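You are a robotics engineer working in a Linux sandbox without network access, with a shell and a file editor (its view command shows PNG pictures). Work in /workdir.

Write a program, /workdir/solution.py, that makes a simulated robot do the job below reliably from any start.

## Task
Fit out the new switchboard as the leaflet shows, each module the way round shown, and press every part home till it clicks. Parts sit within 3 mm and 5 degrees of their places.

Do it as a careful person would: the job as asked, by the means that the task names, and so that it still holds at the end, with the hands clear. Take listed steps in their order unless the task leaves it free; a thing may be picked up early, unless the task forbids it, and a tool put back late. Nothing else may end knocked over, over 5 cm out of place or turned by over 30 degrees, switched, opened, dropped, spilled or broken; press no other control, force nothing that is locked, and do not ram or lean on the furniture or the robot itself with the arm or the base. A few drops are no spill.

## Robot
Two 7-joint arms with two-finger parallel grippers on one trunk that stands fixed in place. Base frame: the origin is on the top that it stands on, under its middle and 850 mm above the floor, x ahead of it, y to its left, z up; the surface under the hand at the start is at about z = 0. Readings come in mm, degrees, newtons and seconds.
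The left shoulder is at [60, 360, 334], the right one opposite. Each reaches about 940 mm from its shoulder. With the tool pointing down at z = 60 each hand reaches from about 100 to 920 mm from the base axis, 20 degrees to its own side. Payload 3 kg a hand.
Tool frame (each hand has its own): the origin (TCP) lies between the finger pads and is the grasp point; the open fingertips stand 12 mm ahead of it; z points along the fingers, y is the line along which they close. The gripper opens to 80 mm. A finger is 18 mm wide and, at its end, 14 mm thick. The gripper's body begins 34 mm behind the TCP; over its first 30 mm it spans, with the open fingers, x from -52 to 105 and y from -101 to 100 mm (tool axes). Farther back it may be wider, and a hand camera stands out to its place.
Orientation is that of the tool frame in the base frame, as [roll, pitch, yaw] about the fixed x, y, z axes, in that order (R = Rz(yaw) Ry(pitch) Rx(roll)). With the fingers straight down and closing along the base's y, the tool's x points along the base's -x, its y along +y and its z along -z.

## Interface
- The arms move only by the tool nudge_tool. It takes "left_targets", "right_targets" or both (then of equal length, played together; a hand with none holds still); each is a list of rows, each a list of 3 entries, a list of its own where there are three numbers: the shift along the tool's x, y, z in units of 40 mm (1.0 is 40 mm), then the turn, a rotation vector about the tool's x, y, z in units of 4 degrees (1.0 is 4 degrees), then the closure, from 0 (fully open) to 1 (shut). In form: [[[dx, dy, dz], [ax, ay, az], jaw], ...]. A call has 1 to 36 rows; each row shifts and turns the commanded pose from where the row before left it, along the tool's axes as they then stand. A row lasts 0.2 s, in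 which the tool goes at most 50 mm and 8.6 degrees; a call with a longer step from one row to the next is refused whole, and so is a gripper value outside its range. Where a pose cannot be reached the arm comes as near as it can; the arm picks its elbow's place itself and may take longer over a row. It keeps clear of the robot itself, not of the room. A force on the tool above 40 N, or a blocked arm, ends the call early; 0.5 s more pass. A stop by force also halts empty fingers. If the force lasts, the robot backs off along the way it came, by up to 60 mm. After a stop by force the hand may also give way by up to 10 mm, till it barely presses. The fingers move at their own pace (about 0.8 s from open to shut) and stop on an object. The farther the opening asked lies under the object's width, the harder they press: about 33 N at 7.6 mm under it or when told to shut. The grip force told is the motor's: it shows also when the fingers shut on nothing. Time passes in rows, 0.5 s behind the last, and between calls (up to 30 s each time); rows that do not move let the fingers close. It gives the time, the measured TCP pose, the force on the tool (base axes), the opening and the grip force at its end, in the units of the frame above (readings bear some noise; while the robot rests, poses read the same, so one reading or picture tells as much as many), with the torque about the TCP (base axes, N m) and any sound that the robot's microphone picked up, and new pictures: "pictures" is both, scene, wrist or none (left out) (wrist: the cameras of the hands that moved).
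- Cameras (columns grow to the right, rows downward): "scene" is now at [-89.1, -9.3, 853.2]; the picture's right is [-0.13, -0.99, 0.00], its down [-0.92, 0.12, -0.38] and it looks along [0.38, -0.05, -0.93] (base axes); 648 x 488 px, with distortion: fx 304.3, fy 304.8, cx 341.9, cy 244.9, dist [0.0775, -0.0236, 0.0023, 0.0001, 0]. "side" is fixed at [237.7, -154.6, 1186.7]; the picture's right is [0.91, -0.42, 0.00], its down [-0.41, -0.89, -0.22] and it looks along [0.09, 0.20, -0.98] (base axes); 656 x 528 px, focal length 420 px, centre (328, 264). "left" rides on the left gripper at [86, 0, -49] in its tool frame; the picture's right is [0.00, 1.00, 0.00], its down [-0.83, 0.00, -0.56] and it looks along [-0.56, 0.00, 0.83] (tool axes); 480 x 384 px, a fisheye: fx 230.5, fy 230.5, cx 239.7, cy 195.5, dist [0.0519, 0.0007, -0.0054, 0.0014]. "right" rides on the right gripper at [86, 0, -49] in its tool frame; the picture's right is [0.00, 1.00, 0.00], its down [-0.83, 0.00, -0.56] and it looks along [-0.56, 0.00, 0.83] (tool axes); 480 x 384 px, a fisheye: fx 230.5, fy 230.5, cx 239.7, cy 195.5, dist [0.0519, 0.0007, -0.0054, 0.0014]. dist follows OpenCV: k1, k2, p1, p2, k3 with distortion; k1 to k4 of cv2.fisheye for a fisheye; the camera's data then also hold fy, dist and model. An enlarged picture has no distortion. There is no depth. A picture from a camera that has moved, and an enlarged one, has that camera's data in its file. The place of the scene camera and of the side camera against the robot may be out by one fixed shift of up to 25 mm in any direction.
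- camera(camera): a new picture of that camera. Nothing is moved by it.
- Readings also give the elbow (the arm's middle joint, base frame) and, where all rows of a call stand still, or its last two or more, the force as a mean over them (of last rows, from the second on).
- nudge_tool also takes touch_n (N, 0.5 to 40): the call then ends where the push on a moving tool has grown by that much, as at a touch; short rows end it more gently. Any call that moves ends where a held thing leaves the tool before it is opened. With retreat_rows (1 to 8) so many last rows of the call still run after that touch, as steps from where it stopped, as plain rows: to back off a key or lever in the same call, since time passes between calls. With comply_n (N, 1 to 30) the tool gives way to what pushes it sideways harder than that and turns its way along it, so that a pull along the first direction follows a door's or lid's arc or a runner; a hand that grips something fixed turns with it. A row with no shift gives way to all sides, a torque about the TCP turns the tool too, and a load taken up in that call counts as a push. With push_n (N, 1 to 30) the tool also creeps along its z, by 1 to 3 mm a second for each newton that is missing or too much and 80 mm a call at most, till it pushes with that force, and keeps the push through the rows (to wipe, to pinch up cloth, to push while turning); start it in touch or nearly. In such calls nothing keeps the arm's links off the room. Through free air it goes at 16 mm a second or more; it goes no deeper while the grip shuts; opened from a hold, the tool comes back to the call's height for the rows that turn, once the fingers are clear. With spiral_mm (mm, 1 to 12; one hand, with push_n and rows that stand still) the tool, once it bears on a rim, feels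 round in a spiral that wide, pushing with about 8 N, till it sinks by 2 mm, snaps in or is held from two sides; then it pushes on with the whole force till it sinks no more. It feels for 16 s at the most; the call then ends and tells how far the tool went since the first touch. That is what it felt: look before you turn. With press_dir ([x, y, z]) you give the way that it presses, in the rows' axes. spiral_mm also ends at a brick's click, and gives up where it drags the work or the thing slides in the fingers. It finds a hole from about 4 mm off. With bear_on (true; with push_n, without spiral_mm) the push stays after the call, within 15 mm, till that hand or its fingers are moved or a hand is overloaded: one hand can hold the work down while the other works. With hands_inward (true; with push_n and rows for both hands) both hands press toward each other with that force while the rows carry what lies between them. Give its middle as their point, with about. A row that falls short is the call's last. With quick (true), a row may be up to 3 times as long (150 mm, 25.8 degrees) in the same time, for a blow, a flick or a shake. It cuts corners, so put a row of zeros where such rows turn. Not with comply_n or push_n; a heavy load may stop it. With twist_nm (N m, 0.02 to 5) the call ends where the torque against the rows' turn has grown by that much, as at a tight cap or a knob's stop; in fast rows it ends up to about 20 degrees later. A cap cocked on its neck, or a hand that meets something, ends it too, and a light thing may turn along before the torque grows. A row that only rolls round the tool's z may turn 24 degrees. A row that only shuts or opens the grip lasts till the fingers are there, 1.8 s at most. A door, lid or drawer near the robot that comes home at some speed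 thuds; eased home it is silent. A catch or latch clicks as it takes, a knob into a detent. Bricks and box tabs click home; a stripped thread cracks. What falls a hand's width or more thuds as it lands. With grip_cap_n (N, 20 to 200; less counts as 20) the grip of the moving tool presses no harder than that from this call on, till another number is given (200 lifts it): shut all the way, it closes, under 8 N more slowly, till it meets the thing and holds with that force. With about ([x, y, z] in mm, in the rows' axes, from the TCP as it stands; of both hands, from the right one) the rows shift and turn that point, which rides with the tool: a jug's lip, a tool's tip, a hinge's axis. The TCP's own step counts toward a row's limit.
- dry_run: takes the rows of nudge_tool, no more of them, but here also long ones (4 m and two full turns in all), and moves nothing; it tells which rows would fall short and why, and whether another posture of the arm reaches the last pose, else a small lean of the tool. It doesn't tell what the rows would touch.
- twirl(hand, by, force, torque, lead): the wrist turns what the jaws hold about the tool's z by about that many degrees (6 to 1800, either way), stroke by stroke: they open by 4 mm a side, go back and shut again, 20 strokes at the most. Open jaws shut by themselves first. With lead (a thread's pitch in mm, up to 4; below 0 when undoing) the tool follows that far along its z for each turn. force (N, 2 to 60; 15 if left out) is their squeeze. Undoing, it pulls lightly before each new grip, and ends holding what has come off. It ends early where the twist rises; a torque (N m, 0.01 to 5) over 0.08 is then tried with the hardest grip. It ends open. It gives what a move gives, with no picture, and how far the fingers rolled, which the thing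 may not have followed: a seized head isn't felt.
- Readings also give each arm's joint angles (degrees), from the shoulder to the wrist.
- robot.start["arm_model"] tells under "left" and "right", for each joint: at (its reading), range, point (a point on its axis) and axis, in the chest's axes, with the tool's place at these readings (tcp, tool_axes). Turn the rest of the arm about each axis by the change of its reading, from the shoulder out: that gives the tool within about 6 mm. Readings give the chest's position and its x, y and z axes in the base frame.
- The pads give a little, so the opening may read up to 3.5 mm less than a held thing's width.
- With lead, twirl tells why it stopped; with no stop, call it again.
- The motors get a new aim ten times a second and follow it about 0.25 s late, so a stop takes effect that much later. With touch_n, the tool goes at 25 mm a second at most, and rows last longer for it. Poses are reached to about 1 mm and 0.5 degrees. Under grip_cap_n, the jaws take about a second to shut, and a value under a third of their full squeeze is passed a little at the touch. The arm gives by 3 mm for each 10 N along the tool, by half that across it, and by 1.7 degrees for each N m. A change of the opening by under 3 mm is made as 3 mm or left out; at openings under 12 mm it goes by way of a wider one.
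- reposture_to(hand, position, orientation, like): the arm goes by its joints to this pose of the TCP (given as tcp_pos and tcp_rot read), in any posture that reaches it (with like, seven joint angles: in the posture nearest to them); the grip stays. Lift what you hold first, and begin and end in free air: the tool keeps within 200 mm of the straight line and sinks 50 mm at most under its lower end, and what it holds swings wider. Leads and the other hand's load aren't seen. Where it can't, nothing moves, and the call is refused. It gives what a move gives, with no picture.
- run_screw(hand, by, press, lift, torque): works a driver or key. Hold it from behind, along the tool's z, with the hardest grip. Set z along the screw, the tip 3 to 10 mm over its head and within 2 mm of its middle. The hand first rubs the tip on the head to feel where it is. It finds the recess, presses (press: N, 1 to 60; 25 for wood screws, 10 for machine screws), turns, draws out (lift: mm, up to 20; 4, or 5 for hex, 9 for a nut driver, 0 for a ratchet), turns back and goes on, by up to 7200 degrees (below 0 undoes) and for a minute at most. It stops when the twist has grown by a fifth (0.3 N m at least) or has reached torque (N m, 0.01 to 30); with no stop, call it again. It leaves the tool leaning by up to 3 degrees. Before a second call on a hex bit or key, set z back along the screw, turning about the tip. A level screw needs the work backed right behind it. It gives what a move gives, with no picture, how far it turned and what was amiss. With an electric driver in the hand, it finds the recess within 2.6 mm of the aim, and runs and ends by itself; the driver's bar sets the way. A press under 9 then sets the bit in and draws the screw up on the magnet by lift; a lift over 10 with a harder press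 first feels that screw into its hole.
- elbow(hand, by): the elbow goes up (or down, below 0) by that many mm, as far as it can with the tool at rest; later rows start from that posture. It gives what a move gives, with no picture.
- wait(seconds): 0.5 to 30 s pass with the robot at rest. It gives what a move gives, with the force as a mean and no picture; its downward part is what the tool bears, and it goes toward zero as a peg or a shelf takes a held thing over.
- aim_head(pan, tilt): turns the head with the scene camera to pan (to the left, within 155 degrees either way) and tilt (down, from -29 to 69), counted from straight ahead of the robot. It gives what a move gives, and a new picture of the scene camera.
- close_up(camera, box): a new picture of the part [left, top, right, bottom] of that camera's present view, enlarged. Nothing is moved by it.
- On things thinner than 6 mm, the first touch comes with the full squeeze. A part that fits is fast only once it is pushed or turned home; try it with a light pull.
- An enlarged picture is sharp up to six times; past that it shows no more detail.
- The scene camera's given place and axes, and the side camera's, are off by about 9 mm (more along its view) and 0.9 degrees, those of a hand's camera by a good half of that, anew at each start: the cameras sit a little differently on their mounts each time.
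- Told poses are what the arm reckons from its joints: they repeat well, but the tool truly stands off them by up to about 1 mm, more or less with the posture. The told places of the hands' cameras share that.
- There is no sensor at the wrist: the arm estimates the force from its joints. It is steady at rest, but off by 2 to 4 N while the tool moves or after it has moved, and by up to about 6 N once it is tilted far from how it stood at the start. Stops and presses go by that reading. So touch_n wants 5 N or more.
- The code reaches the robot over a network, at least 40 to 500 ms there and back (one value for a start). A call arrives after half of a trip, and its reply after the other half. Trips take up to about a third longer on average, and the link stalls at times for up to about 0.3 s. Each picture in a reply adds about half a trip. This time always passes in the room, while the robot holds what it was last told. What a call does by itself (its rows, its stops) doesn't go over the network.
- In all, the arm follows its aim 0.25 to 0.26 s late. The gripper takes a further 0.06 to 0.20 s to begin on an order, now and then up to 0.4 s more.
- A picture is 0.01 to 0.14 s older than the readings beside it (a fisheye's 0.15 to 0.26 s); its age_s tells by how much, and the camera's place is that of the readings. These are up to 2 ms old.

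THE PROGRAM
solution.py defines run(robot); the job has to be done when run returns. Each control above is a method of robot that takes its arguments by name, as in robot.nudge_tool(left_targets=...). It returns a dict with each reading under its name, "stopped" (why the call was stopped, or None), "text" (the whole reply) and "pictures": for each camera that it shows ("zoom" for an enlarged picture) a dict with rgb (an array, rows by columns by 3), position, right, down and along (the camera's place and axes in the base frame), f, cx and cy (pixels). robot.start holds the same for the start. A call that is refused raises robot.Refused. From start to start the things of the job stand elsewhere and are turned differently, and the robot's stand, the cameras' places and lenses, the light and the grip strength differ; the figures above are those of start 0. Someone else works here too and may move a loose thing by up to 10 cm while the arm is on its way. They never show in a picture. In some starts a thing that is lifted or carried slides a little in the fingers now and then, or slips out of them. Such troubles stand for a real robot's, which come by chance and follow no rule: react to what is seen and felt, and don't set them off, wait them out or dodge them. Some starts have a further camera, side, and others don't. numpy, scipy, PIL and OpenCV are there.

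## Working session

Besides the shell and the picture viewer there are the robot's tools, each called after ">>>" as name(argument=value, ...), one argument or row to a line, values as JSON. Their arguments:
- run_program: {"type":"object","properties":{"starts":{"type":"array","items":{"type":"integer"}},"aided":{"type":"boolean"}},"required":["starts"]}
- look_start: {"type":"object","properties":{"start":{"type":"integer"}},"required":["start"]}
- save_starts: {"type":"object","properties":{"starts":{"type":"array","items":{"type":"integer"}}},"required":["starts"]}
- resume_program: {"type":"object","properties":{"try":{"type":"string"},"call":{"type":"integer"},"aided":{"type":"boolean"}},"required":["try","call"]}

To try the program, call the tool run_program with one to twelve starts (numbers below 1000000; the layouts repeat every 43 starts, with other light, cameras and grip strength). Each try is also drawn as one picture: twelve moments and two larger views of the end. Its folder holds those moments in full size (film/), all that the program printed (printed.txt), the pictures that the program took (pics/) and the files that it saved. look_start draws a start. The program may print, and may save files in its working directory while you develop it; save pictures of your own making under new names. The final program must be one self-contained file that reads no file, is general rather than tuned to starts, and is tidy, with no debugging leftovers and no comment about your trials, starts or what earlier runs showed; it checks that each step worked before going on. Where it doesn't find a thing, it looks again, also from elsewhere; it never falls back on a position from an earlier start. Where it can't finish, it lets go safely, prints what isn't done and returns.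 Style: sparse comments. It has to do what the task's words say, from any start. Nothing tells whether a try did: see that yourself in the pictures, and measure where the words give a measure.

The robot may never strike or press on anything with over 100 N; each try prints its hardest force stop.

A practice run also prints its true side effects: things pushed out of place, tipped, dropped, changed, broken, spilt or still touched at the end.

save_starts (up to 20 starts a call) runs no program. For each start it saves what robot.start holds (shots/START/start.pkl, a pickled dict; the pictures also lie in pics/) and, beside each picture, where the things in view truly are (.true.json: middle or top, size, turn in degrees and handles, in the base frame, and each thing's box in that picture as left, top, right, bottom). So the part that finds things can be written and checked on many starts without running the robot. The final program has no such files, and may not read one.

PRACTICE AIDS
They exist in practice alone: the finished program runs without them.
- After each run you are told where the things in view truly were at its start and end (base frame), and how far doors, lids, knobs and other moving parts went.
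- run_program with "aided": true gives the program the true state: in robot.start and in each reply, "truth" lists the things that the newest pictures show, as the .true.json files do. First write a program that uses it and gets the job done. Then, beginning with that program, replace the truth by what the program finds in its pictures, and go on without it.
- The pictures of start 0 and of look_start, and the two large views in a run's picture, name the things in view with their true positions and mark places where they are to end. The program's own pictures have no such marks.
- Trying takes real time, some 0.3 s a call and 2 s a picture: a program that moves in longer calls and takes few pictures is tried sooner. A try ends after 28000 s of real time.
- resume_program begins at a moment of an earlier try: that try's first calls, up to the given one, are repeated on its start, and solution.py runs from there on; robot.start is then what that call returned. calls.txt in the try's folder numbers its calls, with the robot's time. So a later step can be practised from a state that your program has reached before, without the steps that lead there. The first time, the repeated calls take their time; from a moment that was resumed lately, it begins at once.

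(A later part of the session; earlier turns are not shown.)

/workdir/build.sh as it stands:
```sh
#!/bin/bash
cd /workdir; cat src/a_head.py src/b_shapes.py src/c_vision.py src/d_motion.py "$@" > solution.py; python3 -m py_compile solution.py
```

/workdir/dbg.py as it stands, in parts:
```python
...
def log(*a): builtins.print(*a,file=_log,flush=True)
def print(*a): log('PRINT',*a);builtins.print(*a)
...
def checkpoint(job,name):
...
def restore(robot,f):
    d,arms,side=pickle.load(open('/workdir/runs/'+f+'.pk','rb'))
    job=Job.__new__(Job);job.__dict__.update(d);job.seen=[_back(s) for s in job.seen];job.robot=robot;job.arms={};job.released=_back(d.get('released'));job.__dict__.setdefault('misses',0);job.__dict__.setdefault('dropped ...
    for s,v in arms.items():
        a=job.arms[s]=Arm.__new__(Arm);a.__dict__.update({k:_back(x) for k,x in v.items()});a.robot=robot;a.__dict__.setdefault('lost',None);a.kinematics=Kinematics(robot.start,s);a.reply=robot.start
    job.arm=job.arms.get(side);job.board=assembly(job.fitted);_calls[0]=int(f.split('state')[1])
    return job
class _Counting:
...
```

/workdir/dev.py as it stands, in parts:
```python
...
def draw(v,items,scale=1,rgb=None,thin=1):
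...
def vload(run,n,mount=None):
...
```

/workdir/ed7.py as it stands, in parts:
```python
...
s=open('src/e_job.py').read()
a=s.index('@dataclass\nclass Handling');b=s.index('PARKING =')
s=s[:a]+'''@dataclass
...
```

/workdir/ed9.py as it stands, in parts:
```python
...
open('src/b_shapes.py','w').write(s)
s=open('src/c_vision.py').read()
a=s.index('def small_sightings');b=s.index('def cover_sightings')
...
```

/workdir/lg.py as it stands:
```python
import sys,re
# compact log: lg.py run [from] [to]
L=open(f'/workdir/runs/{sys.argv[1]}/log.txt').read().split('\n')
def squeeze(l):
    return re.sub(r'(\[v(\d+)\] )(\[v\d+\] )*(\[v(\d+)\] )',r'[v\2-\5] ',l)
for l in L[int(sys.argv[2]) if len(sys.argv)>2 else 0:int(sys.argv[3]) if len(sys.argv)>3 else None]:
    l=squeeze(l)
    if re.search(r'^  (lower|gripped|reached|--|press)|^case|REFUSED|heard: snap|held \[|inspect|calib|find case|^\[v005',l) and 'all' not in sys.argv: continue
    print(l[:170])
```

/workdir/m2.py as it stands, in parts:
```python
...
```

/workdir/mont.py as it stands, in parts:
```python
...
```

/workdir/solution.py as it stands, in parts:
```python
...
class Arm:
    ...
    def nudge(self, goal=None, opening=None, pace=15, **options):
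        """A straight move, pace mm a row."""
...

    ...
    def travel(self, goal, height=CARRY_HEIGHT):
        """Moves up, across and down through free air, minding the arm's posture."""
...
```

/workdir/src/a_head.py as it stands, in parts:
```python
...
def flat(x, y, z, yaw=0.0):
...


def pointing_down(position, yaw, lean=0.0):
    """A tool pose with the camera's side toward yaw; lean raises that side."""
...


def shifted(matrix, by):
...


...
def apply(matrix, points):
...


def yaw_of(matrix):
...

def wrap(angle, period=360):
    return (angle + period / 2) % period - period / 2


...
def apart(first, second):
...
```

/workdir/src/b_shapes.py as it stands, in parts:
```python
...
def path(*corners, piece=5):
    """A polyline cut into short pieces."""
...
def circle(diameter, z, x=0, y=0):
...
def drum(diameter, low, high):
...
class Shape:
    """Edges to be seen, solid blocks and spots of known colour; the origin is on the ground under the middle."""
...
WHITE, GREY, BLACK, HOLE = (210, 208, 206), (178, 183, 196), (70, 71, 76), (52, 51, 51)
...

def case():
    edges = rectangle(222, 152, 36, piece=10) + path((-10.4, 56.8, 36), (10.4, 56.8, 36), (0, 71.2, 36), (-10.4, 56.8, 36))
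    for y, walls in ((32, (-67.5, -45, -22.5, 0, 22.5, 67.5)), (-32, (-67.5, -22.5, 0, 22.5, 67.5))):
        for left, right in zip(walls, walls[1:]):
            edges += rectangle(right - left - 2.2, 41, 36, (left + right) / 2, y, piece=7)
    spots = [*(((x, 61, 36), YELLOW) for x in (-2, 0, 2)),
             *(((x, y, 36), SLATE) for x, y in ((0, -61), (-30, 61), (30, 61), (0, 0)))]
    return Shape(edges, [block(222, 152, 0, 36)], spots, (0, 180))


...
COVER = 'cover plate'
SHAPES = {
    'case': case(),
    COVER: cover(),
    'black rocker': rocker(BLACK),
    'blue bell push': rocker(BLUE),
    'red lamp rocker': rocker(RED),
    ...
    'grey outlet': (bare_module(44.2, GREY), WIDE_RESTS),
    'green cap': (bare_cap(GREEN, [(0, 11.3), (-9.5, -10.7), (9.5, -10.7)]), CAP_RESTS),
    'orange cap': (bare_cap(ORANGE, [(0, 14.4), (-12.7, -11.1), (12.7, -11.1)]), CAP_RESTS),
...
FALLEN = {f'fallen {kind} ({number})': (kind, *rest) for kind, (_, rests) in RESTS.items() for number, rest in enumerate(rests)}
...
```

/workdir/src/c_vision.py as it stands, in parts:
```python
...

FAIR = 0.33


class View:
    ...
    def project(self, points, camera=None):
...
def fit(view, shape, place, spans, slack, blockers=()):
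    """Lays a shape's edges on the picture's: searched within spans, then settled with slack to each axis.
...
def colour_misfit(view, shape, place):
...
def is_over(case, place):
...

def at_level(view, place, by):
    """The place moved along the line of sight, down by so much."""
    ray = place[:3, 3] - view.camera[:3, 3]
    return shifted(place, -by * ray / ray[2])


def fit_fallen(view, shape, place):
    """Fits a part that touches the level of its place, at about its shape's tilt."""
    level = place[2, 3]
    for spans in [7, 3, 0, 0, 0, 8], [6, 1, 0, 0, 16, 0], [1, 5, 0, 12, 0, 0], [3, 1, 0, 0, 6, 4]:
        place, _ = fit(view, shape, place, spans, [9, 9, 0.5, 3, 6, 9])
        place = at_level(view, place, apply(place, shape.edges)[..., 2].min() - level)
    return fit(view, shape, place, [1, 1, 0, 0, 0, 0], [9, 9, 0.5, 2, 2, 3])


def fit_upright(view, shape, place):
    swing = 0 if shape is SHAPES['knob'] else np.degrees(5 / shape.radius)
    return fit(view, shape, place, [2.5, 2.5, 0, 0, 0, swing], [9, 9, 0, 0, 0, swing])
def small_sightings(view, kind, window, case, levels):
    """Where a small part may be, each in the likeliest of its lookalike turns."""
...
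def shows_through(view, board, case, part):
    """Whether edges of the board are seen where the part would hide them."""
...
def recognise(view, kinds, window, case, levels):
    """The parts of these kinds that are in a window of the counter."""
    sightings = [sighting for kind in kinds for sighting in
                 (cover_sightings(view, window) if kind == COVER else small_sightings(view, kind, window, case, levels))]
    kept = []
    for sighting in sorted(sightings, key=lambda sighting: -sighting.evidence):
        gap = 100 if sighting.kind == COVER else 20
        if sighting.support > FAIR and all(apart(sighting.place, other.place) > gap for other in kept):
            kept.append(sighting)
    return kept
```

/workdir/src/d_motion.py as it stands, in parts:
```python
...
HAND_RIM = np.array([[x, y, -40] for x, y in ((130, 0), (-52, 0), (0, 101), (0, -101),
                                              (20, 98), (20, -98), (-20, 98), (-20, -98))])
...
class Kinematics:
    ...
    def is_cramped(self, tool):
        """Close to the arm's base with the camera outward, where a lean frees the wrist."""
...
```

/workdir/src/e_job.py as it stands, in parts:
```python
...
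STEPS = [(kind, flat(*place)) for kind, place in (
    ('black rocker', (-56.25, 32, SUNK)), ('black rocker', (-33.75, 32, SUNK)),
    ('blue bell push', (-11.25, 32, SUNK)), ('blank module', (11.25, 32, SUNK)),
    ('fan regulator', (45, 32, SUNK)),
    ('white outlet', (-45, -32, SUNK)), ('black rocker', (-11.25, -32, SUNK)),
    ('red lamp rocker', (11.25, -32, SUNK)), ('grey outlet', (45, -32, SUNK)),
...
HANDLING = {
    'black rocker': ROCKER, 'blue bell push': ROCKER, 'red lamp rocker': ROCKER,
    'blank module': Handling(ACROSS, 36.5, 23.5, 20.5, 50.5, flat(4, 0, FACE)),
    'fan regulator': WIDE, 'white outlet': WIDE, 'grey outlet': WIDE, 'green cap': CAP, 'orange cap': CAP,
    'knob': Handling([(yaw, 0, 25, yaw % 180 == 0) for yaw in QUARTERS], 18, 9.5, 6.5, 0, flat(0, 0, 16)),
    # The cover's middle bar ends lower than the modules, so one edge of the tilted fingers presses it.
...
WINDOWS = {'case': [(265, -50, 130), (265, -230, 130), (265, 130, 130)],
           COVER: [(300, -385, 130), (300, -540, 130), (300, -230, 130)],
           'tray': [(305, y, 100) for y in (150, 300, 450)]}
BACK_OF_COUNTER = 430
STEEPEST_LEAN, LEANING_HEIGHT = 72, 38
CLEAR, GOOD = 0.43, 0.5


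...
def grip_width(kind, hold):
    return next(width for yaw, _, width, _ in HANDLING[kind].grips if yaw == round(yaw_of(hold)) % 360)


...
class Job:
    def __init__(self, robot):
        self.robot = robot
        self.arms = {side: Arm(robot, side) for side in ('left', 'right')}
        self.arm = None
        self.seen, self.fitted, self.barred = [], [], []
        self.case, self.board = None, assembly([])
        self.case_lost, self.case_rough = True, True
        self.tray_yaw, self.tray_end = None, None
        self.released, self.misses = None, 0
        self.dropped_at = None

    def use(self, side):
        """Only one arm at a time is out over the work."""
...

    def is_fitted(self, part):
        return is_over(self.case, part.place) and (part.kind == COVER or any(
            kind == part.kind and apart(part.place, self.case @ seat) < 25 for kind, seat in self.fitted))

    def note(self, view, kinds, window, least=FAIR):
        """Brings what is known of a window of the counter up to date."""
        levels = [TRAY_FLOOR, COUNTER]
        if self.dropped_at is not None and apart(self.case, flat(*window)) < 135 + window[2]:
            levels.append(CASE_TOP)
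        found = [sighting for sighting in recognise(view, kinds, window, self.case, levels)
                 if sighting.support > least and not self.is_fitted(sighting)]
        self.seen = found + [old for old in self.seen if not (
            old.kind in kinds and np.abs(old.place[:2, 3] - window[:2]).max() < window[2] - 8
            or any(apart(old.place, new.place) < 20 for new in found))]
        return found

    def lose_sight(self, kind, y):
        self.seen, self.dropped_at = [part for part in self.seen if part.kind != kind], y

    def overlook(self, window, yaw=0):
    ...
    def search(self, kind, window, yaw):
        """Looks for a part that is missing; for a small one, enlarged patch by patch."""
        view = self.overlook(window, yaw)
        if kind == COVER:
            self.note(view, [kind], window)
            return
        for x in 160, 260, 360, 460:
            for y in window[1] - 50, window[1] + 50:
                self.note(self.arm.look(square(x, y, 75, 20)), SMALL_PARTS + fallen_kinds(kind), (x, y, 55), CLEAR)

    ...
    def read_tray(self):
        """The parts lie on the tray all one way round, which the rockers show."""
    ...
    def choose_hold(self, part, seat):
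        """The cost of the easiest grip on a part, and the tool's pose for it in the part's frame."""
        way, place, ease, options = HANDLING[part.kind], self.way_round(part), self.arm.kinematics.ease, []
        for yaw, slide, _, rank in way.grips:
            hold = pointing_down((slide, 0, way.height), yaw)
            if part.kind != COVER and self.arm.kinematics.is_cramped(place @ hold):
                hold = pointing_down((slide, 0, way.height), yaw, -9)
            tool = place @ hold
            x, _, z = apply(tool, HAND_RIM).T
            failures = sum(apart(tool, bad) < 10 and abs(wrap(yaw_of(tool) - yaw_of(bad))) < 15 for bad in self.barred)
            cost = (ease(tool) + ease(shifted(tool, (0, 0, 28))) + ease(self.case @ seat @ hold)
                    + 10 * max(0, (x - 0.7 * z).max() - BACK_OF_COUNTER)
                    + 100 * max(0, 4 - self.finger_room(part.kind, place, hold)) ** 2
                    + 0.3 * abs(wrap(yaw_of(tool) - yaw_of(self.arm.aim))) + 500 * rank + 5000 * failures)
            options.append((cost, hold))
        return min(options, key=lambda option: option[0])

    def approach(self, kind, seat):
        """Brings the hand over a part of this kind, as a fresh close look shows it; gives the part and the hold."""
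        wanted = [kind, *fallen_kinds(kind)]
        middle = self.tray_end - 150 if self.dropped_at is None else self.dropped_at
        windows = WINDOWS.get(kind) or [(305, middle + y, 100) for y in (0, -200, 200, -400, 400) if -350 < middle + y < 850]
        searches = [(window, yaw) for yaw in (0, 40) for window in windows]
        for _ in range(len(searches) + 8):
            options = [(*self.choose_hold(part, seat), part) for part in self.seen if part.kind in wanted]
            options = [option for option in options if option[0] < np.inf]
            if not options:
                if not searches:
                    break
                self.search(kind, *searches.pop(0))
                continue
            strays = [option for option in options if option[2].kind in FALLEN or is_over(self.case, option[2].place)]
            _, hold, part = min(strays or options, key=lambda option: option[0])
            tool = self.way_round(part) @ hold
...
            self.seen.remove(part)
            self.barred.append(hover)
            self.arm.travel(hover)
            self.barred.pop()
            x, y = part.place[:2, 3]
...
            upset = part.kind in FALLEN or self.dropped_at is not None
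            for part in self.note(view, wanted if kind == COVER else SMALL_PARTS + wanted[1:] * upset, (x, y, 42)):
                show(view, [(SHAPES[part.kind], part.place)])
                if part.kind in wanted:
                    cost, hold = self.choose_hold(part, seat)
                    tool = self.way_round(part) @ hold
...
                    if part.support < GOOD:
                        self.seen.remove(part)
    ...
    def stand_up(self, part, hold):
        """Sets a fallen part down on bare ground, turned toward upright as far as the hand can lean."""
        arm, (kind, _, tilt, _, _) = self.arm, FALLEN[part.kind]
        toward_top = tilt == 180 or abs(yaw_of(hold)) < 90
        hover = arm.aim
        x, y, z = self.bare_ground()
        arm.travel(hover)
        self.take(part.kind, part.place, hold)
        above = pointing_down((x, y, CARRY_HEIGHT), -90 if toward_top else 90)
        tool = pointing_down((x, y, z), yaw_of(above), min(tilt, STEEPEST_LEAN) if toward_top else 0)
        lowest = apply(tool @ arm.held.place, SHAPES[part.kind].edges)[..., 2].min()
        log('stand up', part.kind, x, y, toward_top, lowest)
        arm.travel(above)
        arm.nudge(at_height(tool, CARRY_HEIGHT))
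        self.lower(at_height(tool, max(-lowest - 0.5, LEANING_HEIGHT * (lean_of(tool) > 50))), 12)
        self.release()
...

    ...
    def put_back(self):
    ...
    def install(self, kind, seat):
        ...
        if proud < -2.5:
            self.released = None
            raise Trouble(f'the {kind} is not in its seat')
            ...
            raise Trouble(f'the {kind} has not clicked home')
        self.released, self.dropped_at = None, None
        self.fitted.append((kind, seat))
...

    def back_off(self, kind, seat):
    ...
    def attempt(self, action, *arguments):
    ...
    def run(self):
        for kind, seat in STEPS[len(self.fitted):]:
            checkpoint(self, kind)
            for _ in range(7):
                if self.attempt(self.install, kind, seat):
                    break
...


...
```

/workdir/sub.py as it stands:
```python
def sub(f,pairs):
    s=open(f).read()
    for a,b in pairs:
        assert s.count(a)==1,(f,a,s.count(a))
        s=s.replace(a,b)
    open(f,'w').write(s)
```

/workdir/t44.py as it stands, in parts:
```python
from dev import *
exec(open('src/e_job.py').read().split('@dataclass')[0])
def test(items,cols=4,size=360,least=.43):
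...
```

```bash
cd /workdir && python3 - <<'E'
from sub import sub
sub('src/a_head.py',[("def wrap(","def tilt_of(matrix):\n    return np.degrees(np.arccos(np.clip(matrix[2, 2], -1, 1)))\n\n\ndef wrap(")])
sub('src/c_vision.py',[
('''        place, _ = fit(view, shape, place, spans, [9, 9, 0.5, 3, 6, 9])
        place = at_level(view, place, apply(place, shape.edges)[..., 2].min() - level)
    return fit(view, shape, place, [1, 1, 0, 0, 0, 0], [9, 9, 0.5, 2, 2, 3])
''','''        place, _ = fit(view, shape, place, spans, [9, 9, 0.5, 3, 6, 9])
        ray = place[:3, 3] - view.camera[:3, 3]
        place = shifted(place, ray / ray[2] * (level - apply(place, shape.edges)[..., 2].min()))
        if colour_misfit(view, shape, place) > 3.5 or tilt_of(place) > 22:
            return place, np.zeros(1)
    return fit(view, shape, place, [1, 1, 0, 0, 0, 0], [9, 9, 0.5, 2, 2, 3])
'''),
('''def at_level(view, place, by):
    """The place moved along the line of sight, down by so much."""
    ray = place[:3, 3] - view.camera[:3, 3]
    return shifted(place, -by * ray / ray[2])


''',''),
("FAIR = 0.33\n","FAIR, CLEAR, GOOD = 0.33, 0.43, 0.5\n"),
("        if sighting.support > FAIR and all(","        least = GOOD if sighting.kind in FALLEN else FAIR\n        if sighting.support > least and all("),
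])
sub('src/e_job.py',[
("CLEAR, GOOD = 0.43, 0.5\n",""),
("    return next(width for yaw, _, width, _ in HANDLING[kind].grips if yaw == round(yaw_of(hold)) % 360)","    return next(width for yaw, _, width, _ in HANDLING[kind].grips if abs(wrap(yaw - yaw_of(hold))) < 45)"),
("        self.dropped_at = None\n\n","        self.dropped, self.searches = {}, []\n\n"),
('''    def is_fitted(self, part):
        return is_over(self.case, part.place) and (part.kind == COVER or any(
            kind == part.kind and apart(part.place, self.case @ seat) < 25 for kind, seat in self.fitted))
''','''    def is_board(self, view, part):
        return is_over(self.case, part.place) and (part.kind == COVER or shows_through(view, self.board, self.case, part))
'''),
("not self.is_fitted(sighting)","not self.is_board(view, sighting)"),
("if self.dropped_at is not None and apart(","if self.dropped.keys() & kinds and apart("),
('''        self.seen, self.dropped_at = [part for part in self.seen if part.kind != kind], y
''','''        self.seen, self.dropped[kind] = [part for part in self.seen if part.kind != kind], y
        self.plan_searches(kind)

    def plan_searches(self, kind):
        middle = self.dropped.get(kind, 300)
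        windows = WINDOWS.get(kind) or [(305, middle + y, 100) for y in (0, -200, 200, -400, 400) if -350 < middle + y < 850]
        self.searches = [(window, yaw) for yaw in (0, 40, -40) for window in windows]
'''),
("for x in 160, 260, 360, 460:","for x in 135, 225, 315, 400:"),
('''        middle = self.tray_end - 150 if self.dropped_at is None else self.dropped_at
        windows = WINDOWS.get(kind) or [(305, middle + y, 100) for y in (0, -200, 200, -400, 400) if -350 < middle + y < 850]
        searches = [(window, yaw) for yaw in (0, 40) for window in windows]
        for _ in range(len(searches) + 8):''','''        for _ in range(12):'''),
('''                if not searches:
                    break
                self.search(kind, *searches.pop(0))''','''                if not self.searches:
                    break
                self.search(kind, *self.searches.pop(0))'''),
("upset = part.kind in FALLEN or self.dropped_at is not None","upset = part.kind in FALLEN or kind in self.dropped"),
("self.released, self.dropped_at = None, None","self.released = None"),
("            checkpoint(self, kind)\n","            checkpoint(self, kind)\n            self.plan_searches(kind)\n"),
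('''            if part.kind != COVER and self.arm.kinematics.is_cramped(place @ hold):
                hold = pointing_down((slide, 0, way.height), yaw, -9)
            tool = place @ hold
            x, _, z = apply(tool, HAND_RIM).T
''','''            tool = place @ hold
            if part.kind != COVER:
                tool = pointing_down(tool[:3, 3], yaw_of(tool), -9 * self.arm.kinematics.is_cramped(tool))
                hold = np.linalg.inv(place) @ tool
            x, _, z = apply(tool, HAND_RIM).T
            too_far = max(0, (x - 0.7 * z).max() - BACK_OF_COUNTER)
'''),
("+ 10 * max(0, (x - 0.7 * z).max() - BACK_OF_COUNTER)","+ (10 * too_far if too_far < 50 or part.kind == COVER else np.inf)"),
('''        arm, (kind, _, tilt, _, _) = self.arm, FALLEN[part.kind]
        toward_top = tilt == 180 or abs(yaw_of(hold)) < 90
''','''        arm, shape, kind = self.arm, SHAPES[part.kind], FALLEN[part.kind][0]
        tilt = tilt_of(part.place @ shape.attitude)
        toward_top = tilt > 165 or abs(yaw_of(hold)) < 90
'''),
("SHAPES[part.kind].edges)[..., 2].min()","shape.edges)[..., 2].min()"),
("part.kind, x, y, toward_top, lowest)","part.kind, round(tilt), x, round(y), toward_top, round(lowest, 1))"),
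])
sub('dbg.py',[("job.__dict__.setdefault('dropped_at',None)","job.__dict__.setdefault('dropped',{})")])
E
sed -n '/def approach/,/def lower/p' src/e_job.py; python3 t44.py
```

```text
    def approach(self, kind, seat):
        """Brings the hand over a part of this kind, as a fresh close look shows it; gives the part and the hold."""
        wanted = [kind, *fallen_kinds(kind)]
        for _ in range(12):
            options = [(*self.choose_hold(part, seat), part) for part in self.seen if part.kind in wanted]
            options = [option for option in options if option[0] < np.inf]
            if not options:
                if not self.searches:
                    break
                self.search(kind, *self.searches.pop(0))
                continue
            strays = [option for option in options if option[2].kind in FALLEN or is_over(self.case, option[2].place)]
            _, hold, part = min(strays or options, key=lambda option: option[0])
            tool = self.way_round(part) @ hold
            hover = unrolled(at_height(tool, tool[2, 3] + (32 if part.kind in SMALL_PARTS else 46)))
            self.seen.remove(part)
            self.barred.append(hover)
            self.arm.travel(hover)
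            self.barred.pop()
            x, y = part.place[:2, 3]
            view = self.arm.look(corners(kind, part.place) if kind == COVER else square(x, y, 50, part.place[2, 3] + 21))
            upset = part.kind in FALLEN or kind in self.dropped
            for part in self.note(view, wanted if kind == COVER else SMALL_PARTS + wanted[1:] * upset, (x, y, 42)):
                show(view, [(SHAPES[part.kind], part.place)])
                if part.kind in wanted:
                    cost, hold = self.choose_hold(part, seat)
                    tool = self.way_round(part) @ hold
                    log('close', part.kind, part.place[:3, 3], round(yaw_of(part.place), 1), 'sup %.2f ev %.0f cost %.0f' % (part.support, part.evidence, cost), 'hold', round(yaw_of(hold)))
                    if part.support < GOOD:
                        self.seen.remove(part)
                    elif cost < np.inf and apart(tool, hover) < 8 and abs(wrap(yaw_of(tool) - yaw_of(hover))) < 15:
                        return part, hold
        raise Trouble(f'no {kind} is to be seen within reach')

    def lower(self, goal, gap):
036_start8 46 [460  78  55] 11.8s
    fallen blue bell push (1) [431.   124.96   1.76] 15 tilt 47 0.65 19 
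036_start8 63 [460 178  55] 15.2s
    fallen blue bell push (1) [429.79 126.47   6.04] 14 tilt 48 0.60 15 
036_start8 45 [460 -22  55] 11.2s
036_start8 92 [ 250 -169   42] 5.9s
    fallen blue bell push (2) [ 251.03 -168.8    36.84] 8 tilt 86 0.51 9 THROUGH
036_start8 94 [ 181 -115   42] 6.3s
036_start8 316 [ 181 -115   42] 6.4s
    fallen blue bell push (9) [ 169.82 -107.74   37.25] -170 tilt 177 0.52 9 THROUGH
036_start8 18 [360 215  42] 8.8s
    fallen blue bell push (7) [360.45 214.32   3.88] -94 tilt 84 0.91 25 
    blank module [323.92 234.24   4.  ] 0 tilt 0 0.51 8 
034_start3 31 [390 730  60] 6.7s
    green cap [414.12 776.86   0.  ] 90 tilt 0 0.61 27 
    fallen blue bell push (2) [442.43 709.78   4.68] 83 tilt 87 0.66 21 
    fallen blue bell push (2) [338.01 753.79   4.36] 80 tilt 86 0.64 20 
034_start3 30 [364 610  42] 2.8s
    fallen fan regulator (4) [360.98 608.39   1.69] -149 tilt 151 0.60 21 
034_start3 31 [334 888  42] 4.5s
    fallen orange cap (4) [340.95 883.59   2.33] 104 tilt 130 0.57 15 
033_start1 27 [290 224  42] 8.1s
    fallen white outlet (2) [291.11 223.71   4.42] -21 tilt 86 0.75 37 
027_start20 15 [183 100  42] 4.8s
    fallen blue bell push (2) [183.43 100.31   4.59] 58 tilt 88 0.55 12 
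```

```bash
cd /workdir && python3 - <<'E'
from sub import sub
sub('src/b_shapes.py',[
("def case():",'''def bare_knob(lying):
    """The knob on its side shows its flanks, and on its head its bore."""
    edges = circle(23.5, 16) + circle(25.8, 0) + circle(6.4, 0)
    if lying:
        edges += [piece for side in (1, -1) for piece in path((0, side * 12.9, 0), (0, side * 11.75, 16), piece=3)]
    spots = [*(((-12.3, y, z), BLACK) for y in (-3, 3) for z in (4, 12)), *(((x, 0, 0), BLACK) for x in (-8, 8))]
    return Shape(edges, drum(23.5, 0, 16), spots)


def case():'''),
("""    'green cap': (bare""","""    'knob': (bare_knob(True), [(0, 94, 10, 25), (0, 180, 0, 25)]),
    'green cap': (bare"""),
])
E
cat > e11.py <<'E'
import random
def _probe(robot):
    rng=random.Random();job=Job(robot);job.use('left');job.read_tray();arm=job.arm
    for kind,times,leans in PLAN:
        seat=dict(STEPS)[kind];home=[p for p in job.seen if p.kind==kind][0].place;job.plan_searches(kind)
        for i in range(times+1):
            log('=====',kind,i,'t',arm.reply['time'],'call',_calls[0])
            for _ in range(3):
                if arm.held and arm.held.kind in FALLEN: job.put_back()
                if job.attempt(job.fetch,kind,seat): break
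                job.attempt(job.back_off,kind,seat)
            else: break
            load=arm.held
            if i==times:
                load.origin=home;job.attempt(job.put_back);break
            g=pointing_down((400,job.tray_end+130,110),-90);arm.travel(g)
            lean=rng.uniform(*leans);arm.nudge(pointing_down((400,job.tray_end+130,rng.uniform(45,70)),-90,lean));arm.held=None
            arm.nudge(opening=grip_width(kind,load.hold)+10);arm.lost=load;arm.nudge(g);log('DROPPED',round(lean))
            job.back_off(kind,seat)
def run(robot):
    try: _probe(_Counting(robot))
    except Exception as e: log(traceback.format_exc());builtins.print('EXC',repr(e))
E
echo "PLAN=[('green cap',3,(50,75)),('orange cap',3,(50,75)),('knob',3,(60,75))]" > p11.py; ./build.sh src/e_job.py dbg.py p11.py e11.py; cp solution.py /tmp/sol_a.py
```

```text
(no output)
```

>>> run_program(
  starts=[3],
)

```text
start 3: the program ran to its end; ended at 84 s after 46 calls; force stops 0; side effects: none; picture: runs/037_start3/film.png
truly, at the start (base frame, mm): switchboard case middle [260.0, 10.0, 18.0], turned 20.0 degrees; black rocker middle [239.0, 335.0, 23.0], turned -90.0 degrees; black rocker middle [239.0, 415.0, 23.0], turned -90.0 degrees; blue bell push middle [239.0, 215.0, 23.0], turned -90.0 degrees; blank module middle [239.0, 295.0, 21.0], turned -90.0 degrees; fan regulator middle [313.0, 315.0, 25.0], turned -90.0 degrees; white outlet module middle [313.0, 235.0, 21.0], turned -90.0 degrees; black rocker middle [239.0, 255.0, 23.0], turned -90.0 degrees; red lamp rocker middle [239.0, 375.0, 23.0], turned -90.0 degrees; grey outlet module middle [313.0, 395.0, 21.0], turned -90.0 degrees; black fan knob middle [379.0, 315.0, 12.0], turned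 -90.0 degrees; green safety cap middle [379.0, 395.0, 17.0], turned -90.0 degrees; cover plate middle [289.0, -334.0, 20.0], turned -80.0 degrees; orange safety cap middle [379.0, 235.0, 17.0], turned -90.0 degrees; switchboard leaflet middle [549.0, -33.0, 133.0], turned -90.0 degrees; ceiling light switch middle [638.0, 374.0, 265.0], turned to 7.0 degrees (shut -7.0, open 7.0)
truly, at the end (base frame, mm): switchboard case middle [260.0, 10.0, 18.0], turned 20.0 degrees; black rocker middle [239.0, 335.0, 23.0], turned -90.0 degrees; black rocker middle [239.0, 415.0, 23.0], turned -90.0 degrees; blue bell push middle [239.0, 215.0, 23.0], turned -90.0 degrees; blank module middle [239.0, 295.0, 21.0], turned -90.0 degrees; fan regulator middle [313.0, 315.0, 25.0], turned -90.0 degrees; white outlet module middle [313.0, 235.0, 21.0], turned -90.0 degrees; black rocker middle [239.0, 255.0, 23.0], turned -90.0 degrees; red lamp rocker middle [239.0, 375.0, 23.0], turned -90.0 degrees; grey outlet module middle [313.0, 395.0, 21.0], turned -90.0 degrees; black fan knob middle [379.0, 315.0, 12.0], turned -90.0 degrees; green safety cap middle [498.0, 504.0, 15.0], turned -44.0 degrees; cover plate middle [289.0, -334.0, 20.0], turned -80.0 degrees; orange safety cap middle [379.0, 235.0, 17.0], turned -90.0 degrees; sweet wrapper middle [623.0, 628.0, 6.0]; lemon peel middle [195.0, 710.0, 18.0], turned -65.0 degrees
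truly, parts that move: ceiling light switch turns from -7 (shut) to 7 (open) degrees: 7 at the start, 7 to 7 on the way, 7 at the end; sink light switch turns from -7 (shut) to 7 (open) degrees: -7 at the start, -7 to -7 on the way, -7 at the end; right socket switch turns from -7 (shut) to 7 (open) degrees: -7 at the start, -7 to -7 on the way, -7 at the end; kettle lid turns from 0 (shut) to 80 (open) degrees: -0 at the start, -0 to -0 on the way, -0 at the end
EXC Trouble('the part slipped out of the fingers')
```

```bash
cd /workdir && python3 lg.py 037_start3 0 100 all | cut -c1-200 | tail -22; tail -8 runs/037_start3/calls.txt
```

```text
[v008] close green cap [378.36 395.01   4.  ] -90.2 sup 0.75 ev 36 cost 140 hold -90
  lower end [-0.16  0.29 -0.7 ] [0.8 1.8 2.2]
  gripped 13.2 36.3
   ! 46 [400. 591.  86.] w 0.0 [] stopped in row 5 (left hand): the held thing left the tool; the commanded pose is now the measured one
Traceback (most recent call last):
  File "solution.py", line 1543, in run
    try: _probe(_Counting(robot))
         ~~~~~~^^^^^^^^^^^^^^^^^^
  File "solution.py", line 1539, in _probe
    lean=rng.uniform(*leans);arm.nudge(pointing_down((400,job.tray_end+130,rng.uniform(45,70)),-90,lean));arm.held=None
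                             ~~~~~~~~~^^^^^^^^^^^^^^^^^^^^^^^^^^^^^^^^^^^^^^^^^^^^^^^^^^^^^^^^^^^^^^^^^^^
  File "solution.py", line 831, in nudge
    return self.glide([twisted(self.aim, twist * (i + 1) / count) for i in range(count)], **options)
           ~~~~~~~~~~^^^^^^^^^^^^^^^^^^^^^^^^^^^^^^^^^^^^^^^^^^^^^^^^^^^^^^^^^^^^^^^^^^^^^^^^^^^^^^^
  File "solution.py", line 824, in glide
    return self.take_in(self.robot.nudge_tool(**{f'{self.side}_targets': rows}, **options), stations[-1])
           ~~~~~~~~~~~~^^^^^^^^^^^^^^^^^^^^^^^^^^^^^^^^^^^^^^^^^^^^^^^^^^^^^^^^^^^^^^^^^^^^^^^^^^^^^^^^^^
  File "solution.py", line 817, in take_in
    raise Trouble('the part slipped out of the fingers')
<run_path>.Trouble: the part slipped out of the fingers


39 72.5 s nudge_tool
40 74.7 s nudge_tool
41 76.0 s nudge_tool
42 77.8 s nudge_tool
43 79.7 s reposture_to
44 81.5 s reposture_to
45 82.7 s reposture_to
46 84.2 s nudge_tool
```

```bash
cd /workdir && python3 - <<'E'
from sub import sub
sub('e11.py',[("""            g=pointing_down((400,job.tray_end+130,110),-90);arm.travel(g)
            lean=rng.uniform(*leans);arm.nudge(pointing_down((400,job.tray_end+130,rng.uniform(45,70)),-90,lean));arm.held=None
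            arm.nudge(opening=grip_width(kind,load.hold)+10);arm.lost=load;arm.nudge(g);log('DROPPED',round(lean))
""","""            def drop():
                g=pointing_down((360,job.tray_end+150,110),-90);arm.travel(g)
                lean=rng.uniform(*leans);arm.nudge(pointing_down((360,job.tray_end+150,rng.uniform(45,60)),-90,lean));arm.held=None
                arm.nudge(opening=grip_width(kind,load.hold)+10);arm.lost=load;arm.nudge(g);log('DROPPED',round(lean))
            job.attempt(drop)
""")])
E
./build.sh src/e_job.py dbg.py p11.py e11.py
```

```text
(no output)
```

>>> run_program(
  starts=[6],
)

```text
start 6: the program ran to its end; ended at 2774 s after 892 calls; force stops 0; side effects: none; picture: runs/038_start6/film.png
truly, at the start (base frame, mm): switchboard case middle [230.0, -60.0, 18.0], turned 133.0 degrees; black rocker middle [239.0, 341.0, 23.0], turned -92.0 degrees; black rocker middle [243.0, 421.0, 23.0], turned -92.0 degrees; blue bell push middle [234.0, 221.0, 23.0], turned -92.0 degrees; blank module middle [238.0, 301.0, 21.0], turned -92.0 degrees; fan regulator middle [313.0, 318.0, 25.0], turned -92.0 degrees; white outlet module middle [309.0, 238.0, 21.0], turned -92.0 degrees; black rocker middle [236.0, 261.0, 23.0], turned -92.0 degrees; red lamp rocker middle [241.0, 381.0, 23.0], turned -92.0 degrees; grey outlet module middle [316.0, 398.0, 21.0], turned -92.0 degrees; black fan knob middle [379.0, 315.0, 12.0], turned -92.0 degrees; green safety cap middle [382.0, 395.0, 17.0], turned -92.0 degrees; cover plate middle [306.0, -393.0, 20.0], turned -87.0 degrees; orange safety cap middle [375.0, 235.0, 17.0], turned -92.0 degrees; ceiling light switch middle [638.0, 374.0, 265.0], turned to 7.0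 degrees (shut -7.0, open 7.0); sink light switch middle [638.0, 350.0, 268.0], turned to -7.0 degrees (shut -7.0, open 7.0)
truly, at the end (base frame, mm): switchboard case middle [230.0, -60.0, 18.0], turned 133.0 degrees; black rocker middle [239.0, 341.0, 23.0], turned -92.0 degrees; black rocker middle [243.0, 421.0, 23.0], turned -92.0 degrees; blue bell push middle [234.0, 221.0, 23.0], turned -92.0 degrees; blank module middle [238.0, 301.0, 21.0], turned -92.0 degrees; fan regulator middle [313.0, 318.0, 25.0], turned -92.0 degrees; white outlet module middle [309.0, 238.0, 21.0], turned -92.0 degrees; black rocker middle [236.0, 261.0, 23.0], turned -92.0 degrees; red lamp rocker middle [241.0, 381.0, 23.0], turned -92.0 degrees; grey outlet module middle [316.0, 398.0, 21.0], turned -92.0 degrees; black fan knob middle [438.0, 641.0, 8.0], turned -177.0 degrees; green safety cap middle [294.0, 536.0, 14.0], turned -171.0 degrees; cover plate middle [306.0, -393.0, 20.0], turned -87.0 degrees; orange safety cap middle [411.0, 607.0, 17.0], turned 98.0 degrees; sweet wrapper middle [623.0, 628.0, 6.0]; lemon peel middle [195.0, 710.0, 18.0], turned -65.0 degrees
truly, parts that move: ceiling light switch turns from -7 (shut) to 7 (open) degrees: 7 at the start, 7 to 7 on the way, 7 at the end; sink light switch turns from -7 (shut) to 7 (open) degrees: -7 at the start, -7 to -7 on the way, -7 at the end; right socket switch turns from -7 (shut) to 7 (open) degrees: -7 at the start, -7 to -7 on the way, -7 at the end; kettle lid turns from 0 (shut) to 80 (open) degrees: -0 at the start, -0 to -0 on the way, -0 at the end; soap dispenser pump slides from 0 (shut) to 13 (open) mm: -0 at the start, -0 to -0 on the way, -0 at the end
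fetch: the fingers met something beside the fallen green cap (3)
fetch: the fingers met something beside the fallen green cap (3)
fetch: the fingers met something beside the fallen green cap (3)
fetch: no orange cap is to be seen within reach
fetch: no orange cap is to be seen within reach
fetch: no orange cap is to be seen within reach
fetch: the fingers met something beside the knob
fetch: the fingers met something beside the knob
fetch: the fingers met something beside the knob
```

```bash
cd /workdir && python3 lg.py 038_start6 3 200 all | grep -v "gripped\|REFUSED" | cut -c1-150
```

```text
===== green cap 0 t 54.4 call 30
[v008] close green cap [381.73 395.69   4.  ] -92.4 sup 0.75 ev 35 cost 130 hold -90
  lower end [-0.13 -0.09 -0.3 ] [ 0.8 -0.1 -0.3]
DROPPED 53
===== green cap 1 t 92.1 call 49
[v018] close fallen green cap (3) [290.7  535.95   0.02] 8.8 sup 0.66 ev 20 cost 73 hold 0
[v019]   lower end [-0.13  0.13  4.17] [1.2 1.8 0.7]
PRINT fetch: the fingers met something beside the fallen green cap (3)
[v020] close fallen green cap (3) [290.55 536.6    1.13] 9.0 sup 0.72 ev 28 cost 1081 hold -180
[v021]   lower end [-0.59  0.33  3.01] [0.8 1.4 0. ]
PRINT fetch: the fingers met something beside the fallen green cap (3)
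[v022-096] close fallen green cap (3) [290.43 536.29   0.06] 8.4 sup 0.66 ev 20 cost 5073 hold 0
[v097]   lower end [0.19 0.43 4.25] [ 1.5 -0.3  0.6]
PRINT fetch: the fingers met something beside the fallen green cap (3)
===== orange cap 0 t 1124.5 call 319
[v098] close orange cap [374.97 235.88   4.  ] -92.0 sup 0.74 ev 35 cost 107 hold -90
  lower end [ 0.13  0.22 -0.1 ] [ 0.9 -0.7  1.2]
DROPPED 69
===== orange cap 1 t 1166.0 call 344
[v099-108] close fallen orange cap (3) [371.91 656.27   0.02] -169.0 sup 0.61 ev 18 cost 14 hold 0
[v109]   lower end [-0.48  0.12  0.68] [2.1 0.2 1.2]
stand up fallen orange cap (3) 131 400 566 True -21.2
  lower end [ 0.1   0.69 -0.4 ] [0.7 2.9 1.5]
[v110] close orange cap [411.59 583.89  -0.  ] 38.7 sup 0.70 ev 30 cost 271 hold -90
[v111] close orange cap [411.65 584.26  -0.  ] -143.9 sup 0.74 ev 35 cost 276 hold -90
  lower end [-0.05 -0.26  0.1 ] [-0.5 -0.2  0.5]
DROPPED 65
===== orange cap 2 t 1346.8 call 409
[v112-158] close fallen orange cap (3) [367.72 658.86   4.02] -170.8 sup 0.57 ev 14 cost 15 hold 0
[v159]   lower end [0.05 0.15 0.56] [0.8 0.6 0.5]
stand up fallen orange cap (3) 131 400 566 True -20.7
  lower end [ 0.1   0.49 -0.3 ] [2.  3.4 4. ]
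[v160] close orange cap [404.7 576.7   0. ] 81.4 sup 0.71 ev 34 cost 24 hold -90
[v161] close orange cap [405.4  577.25   0.  ] -99.9 sup 0.72 ev 33 cost 22 hold -90
  lower end [ 0.1   0.05 -0.2 ] [-0.8  0.7  1.2]
DROPPED 75
===== orange cap 3 t 1821.3 call 544
[v162-171] close fallen orange cap (5) [352.98 654.     0.32] -161.2 sup 0.69 ev 24 cost 17 hold 0
[v172]   lower end [0.03 0.03 0.28] [-0.1  2.3 -0.9]
stand up fallen orange cap (5) 179 400 646 True -20.5
  lower end [ 0.1  -0.11 -0.2 ] [3.4 3.7 2.4]
[v173-256] PRINT fetch: no orange cap is to be seen within reach
[v257-284] PRINT fetch: no orange cap is to be seen within reach
PRINT fetch: no orange cap is to be seen within reach
===== knob 0 t 2580.1 call 787
[v285] close knob [378.56 315.08   4.  ] 60.0 sup 0.70 ev 9 cost 107 hold -90
  lower end [-0.06 -0.18 -0.7 ] [0.4 1.3 2. ]
DROPPED 67
===== knob 1 t 2622.9 call 812
[v286-295] close knob [354.93 642.97  -0.  ] 135.0 sup 0.75 ev 10 cost 16 hold -90
  lower end [0.57 0.53 0.  ] [0.8 1.6 0.2]
DROPPED 72
===== knob 2 t 2702.0 call 852
[v296-305] close knob [437.97 640.84   0.  ] -7.5 sup 0.68 ev 8 cost 200 hold -90
  lower end [1.63 0.66 5.8 ] [2.  1.4 5.1]
PRINT fetch: the fingers met something beside the knob
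[v306] close knob [438.43 640.32   0.  ] -0.0 sup 0.67 ev 8 cost 5204 hold -90
  lower end [2.1  0.38 5.4 ] [0.3 0.9 2.9]
PRINT fetch: the fingers met something beside the knob
[v307] close knob [437.61 642.12   0.  ] -7.5 sup 0.72 ev 9 cost 10196 hold -90
  lower end [ 0.64 -0.32  3.1 ] [1.4 1.1 1.7]
PRINT fetch: the fingers met something beside the knob
```

```bash
cd /workdir && python3 m2.py 4 360 ann 038_start6:18,20,108,171,173,295,305,307
```

```text
(no output)
```

View /workdir/v/a.png

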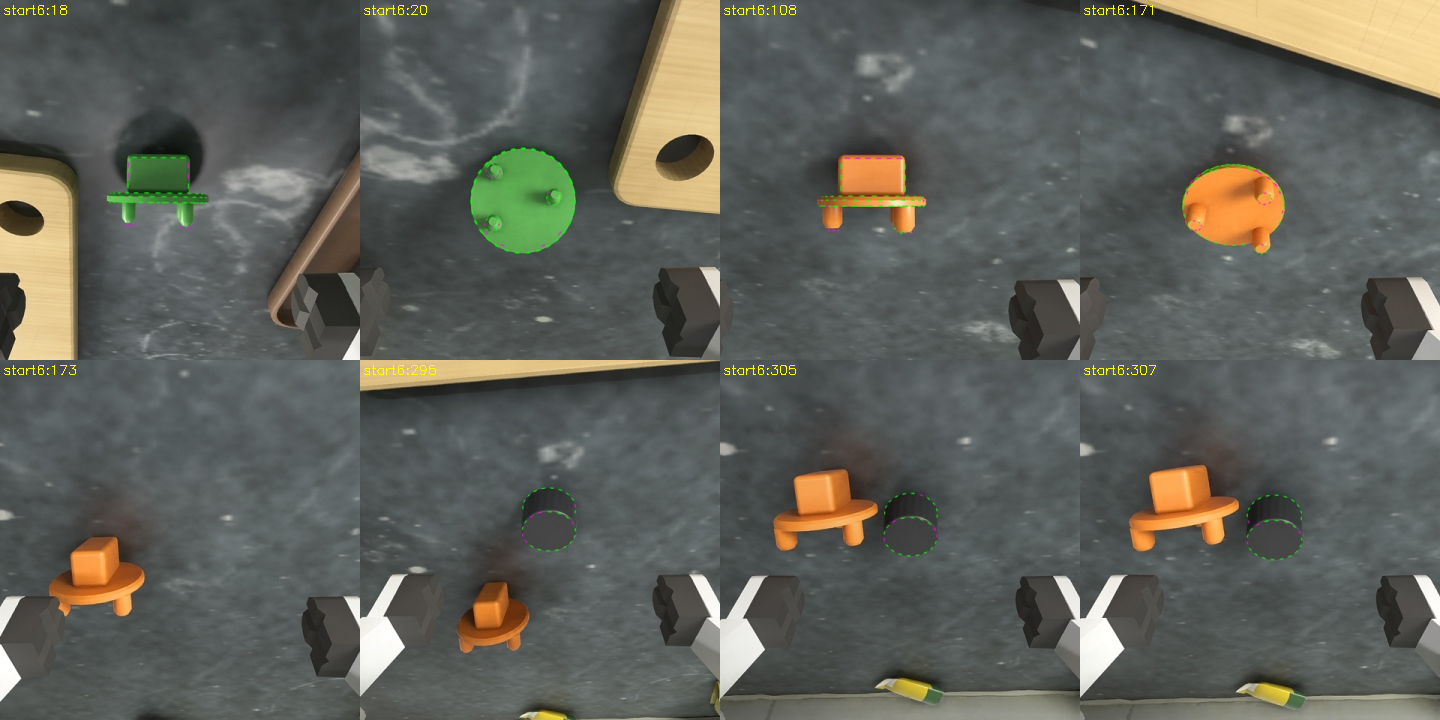

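```bash
cd /workdir && cat > t46.py <<'E'
from dev import *
far=flat(-500,0,0);ims=[]
for n,w in [(173,(411,607,42)),(181,(400,596,55)),(295,(411,607,42)),(305,(411,607,42)),(120,(400,666,55)),(118,(315,666,55)),(16,(315,566,55)),(18,(290,536,42))]:
    v=vload('038_start6',n);c='green' if n<50 else 'orange'
    r=sorted([s for f in FALLEN if FALLEN[f][0]==c+' cap' for s in small_sightings(v,f,w,far,[0])],key=lambda s:-s.evidence)
    r=[s for s in r if s.support>0][:3]
    print(n,[(s.kind[-3:],s.place[:2,3].round().tolist(),round(yaw_of(s.place)),round(tilt_of(s.place@SHAPES[s.kind].attitude)),'%.2f %.0f m%.1f'%(s.support,s.evidence,colour_misfit(v,SHAPES[s.kind],s.place))) for s in r])
    im=draw(v,[(SHAPES[s.kind],s.place) for s in r[:1]]);p=v.project(np.array([*(r[0].place[:2,3] if r else w[:2]),15.])).astype(int)
    im=cv2.copyMakeBorder(im,200,200,200,200,0)[p[1]+100:p[1]+300,p[0]+100:p[0]+300];ims.append(cv2.resize(im,(360,360),interpolation=cv2.INTER_CUBIC))
cv2.imwrite('v/a.png',np.vstack([np.hstack(ims[:4]),np.hstack(ims[4:])]))
E
python3 t46.py
```

```text
173 [('(5)', [412.0, 609.0], 160, 163, '0.31 -7 m0.1'), ('(3)', [422.0, 609.0], 16, 126, '0.22 -13 m0.6'), ('(1)', [424.0, 607.0], -175, 58, '0.26 -14 m0.6')]
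181 [('(4)', [417.0, 609.0], -178, 116, '0.53 12 m0.2'), ('(4)', [417.0, 605.0], 176, 116, '0.48 7 m0.2'), ('(3)', [421.0, 611.0], -12, 123, '0.40 -0 m0.2')]
295 [('(5)', [419.0, 606.0], 77, 170, '0.32 -7 m0.7'), ('(5)', [417.0, 605.0], 123, 161, '0.22 -15 m0.1'), ('(3)', [400.0, 614.0], 40, 128, '0.19 -17 m0.6')]
305 [('(5)', [420.0, 611.0], 157, 177, '0.27 -10 m0.6'), ('(4)', [423.0, 609.0], -4, 115, '0.23 -12 m0.4'), ('(5)', [413.0, 616.0], 149, 161, '0.25 -13 m0.2')]
120 [('(3)', [369.0, 659.0], -170, 129, '0.72 28 m0.0'), ('(4)', [370.0, 663.0], -163, 128, '0.50 10 m0.0'), ('(0)', [366.0, 659.0], 14, 48, '0.44 4 m0.1')]
118 [('(3)', [369.0, 659.0], -170, 129, '0.78 33 m0.0'), ('(4)', [370.0, 661.0], -166, 128, '0.54 12 m0.0'), ('(0)', [366.0, 660.0], 15, 48, '0.46 6 m0.1')]
16 []
18 [('(3)', [291.0, 536.0], 9, 131, '0.66 20 m0.4'), ('(0)', [299.0, 537.0], 8, 44, '0.26 -14 m0.9'), ('(3)', [302.0, 534.0], 99, 133, '0.23 -15 m0.3')]
```

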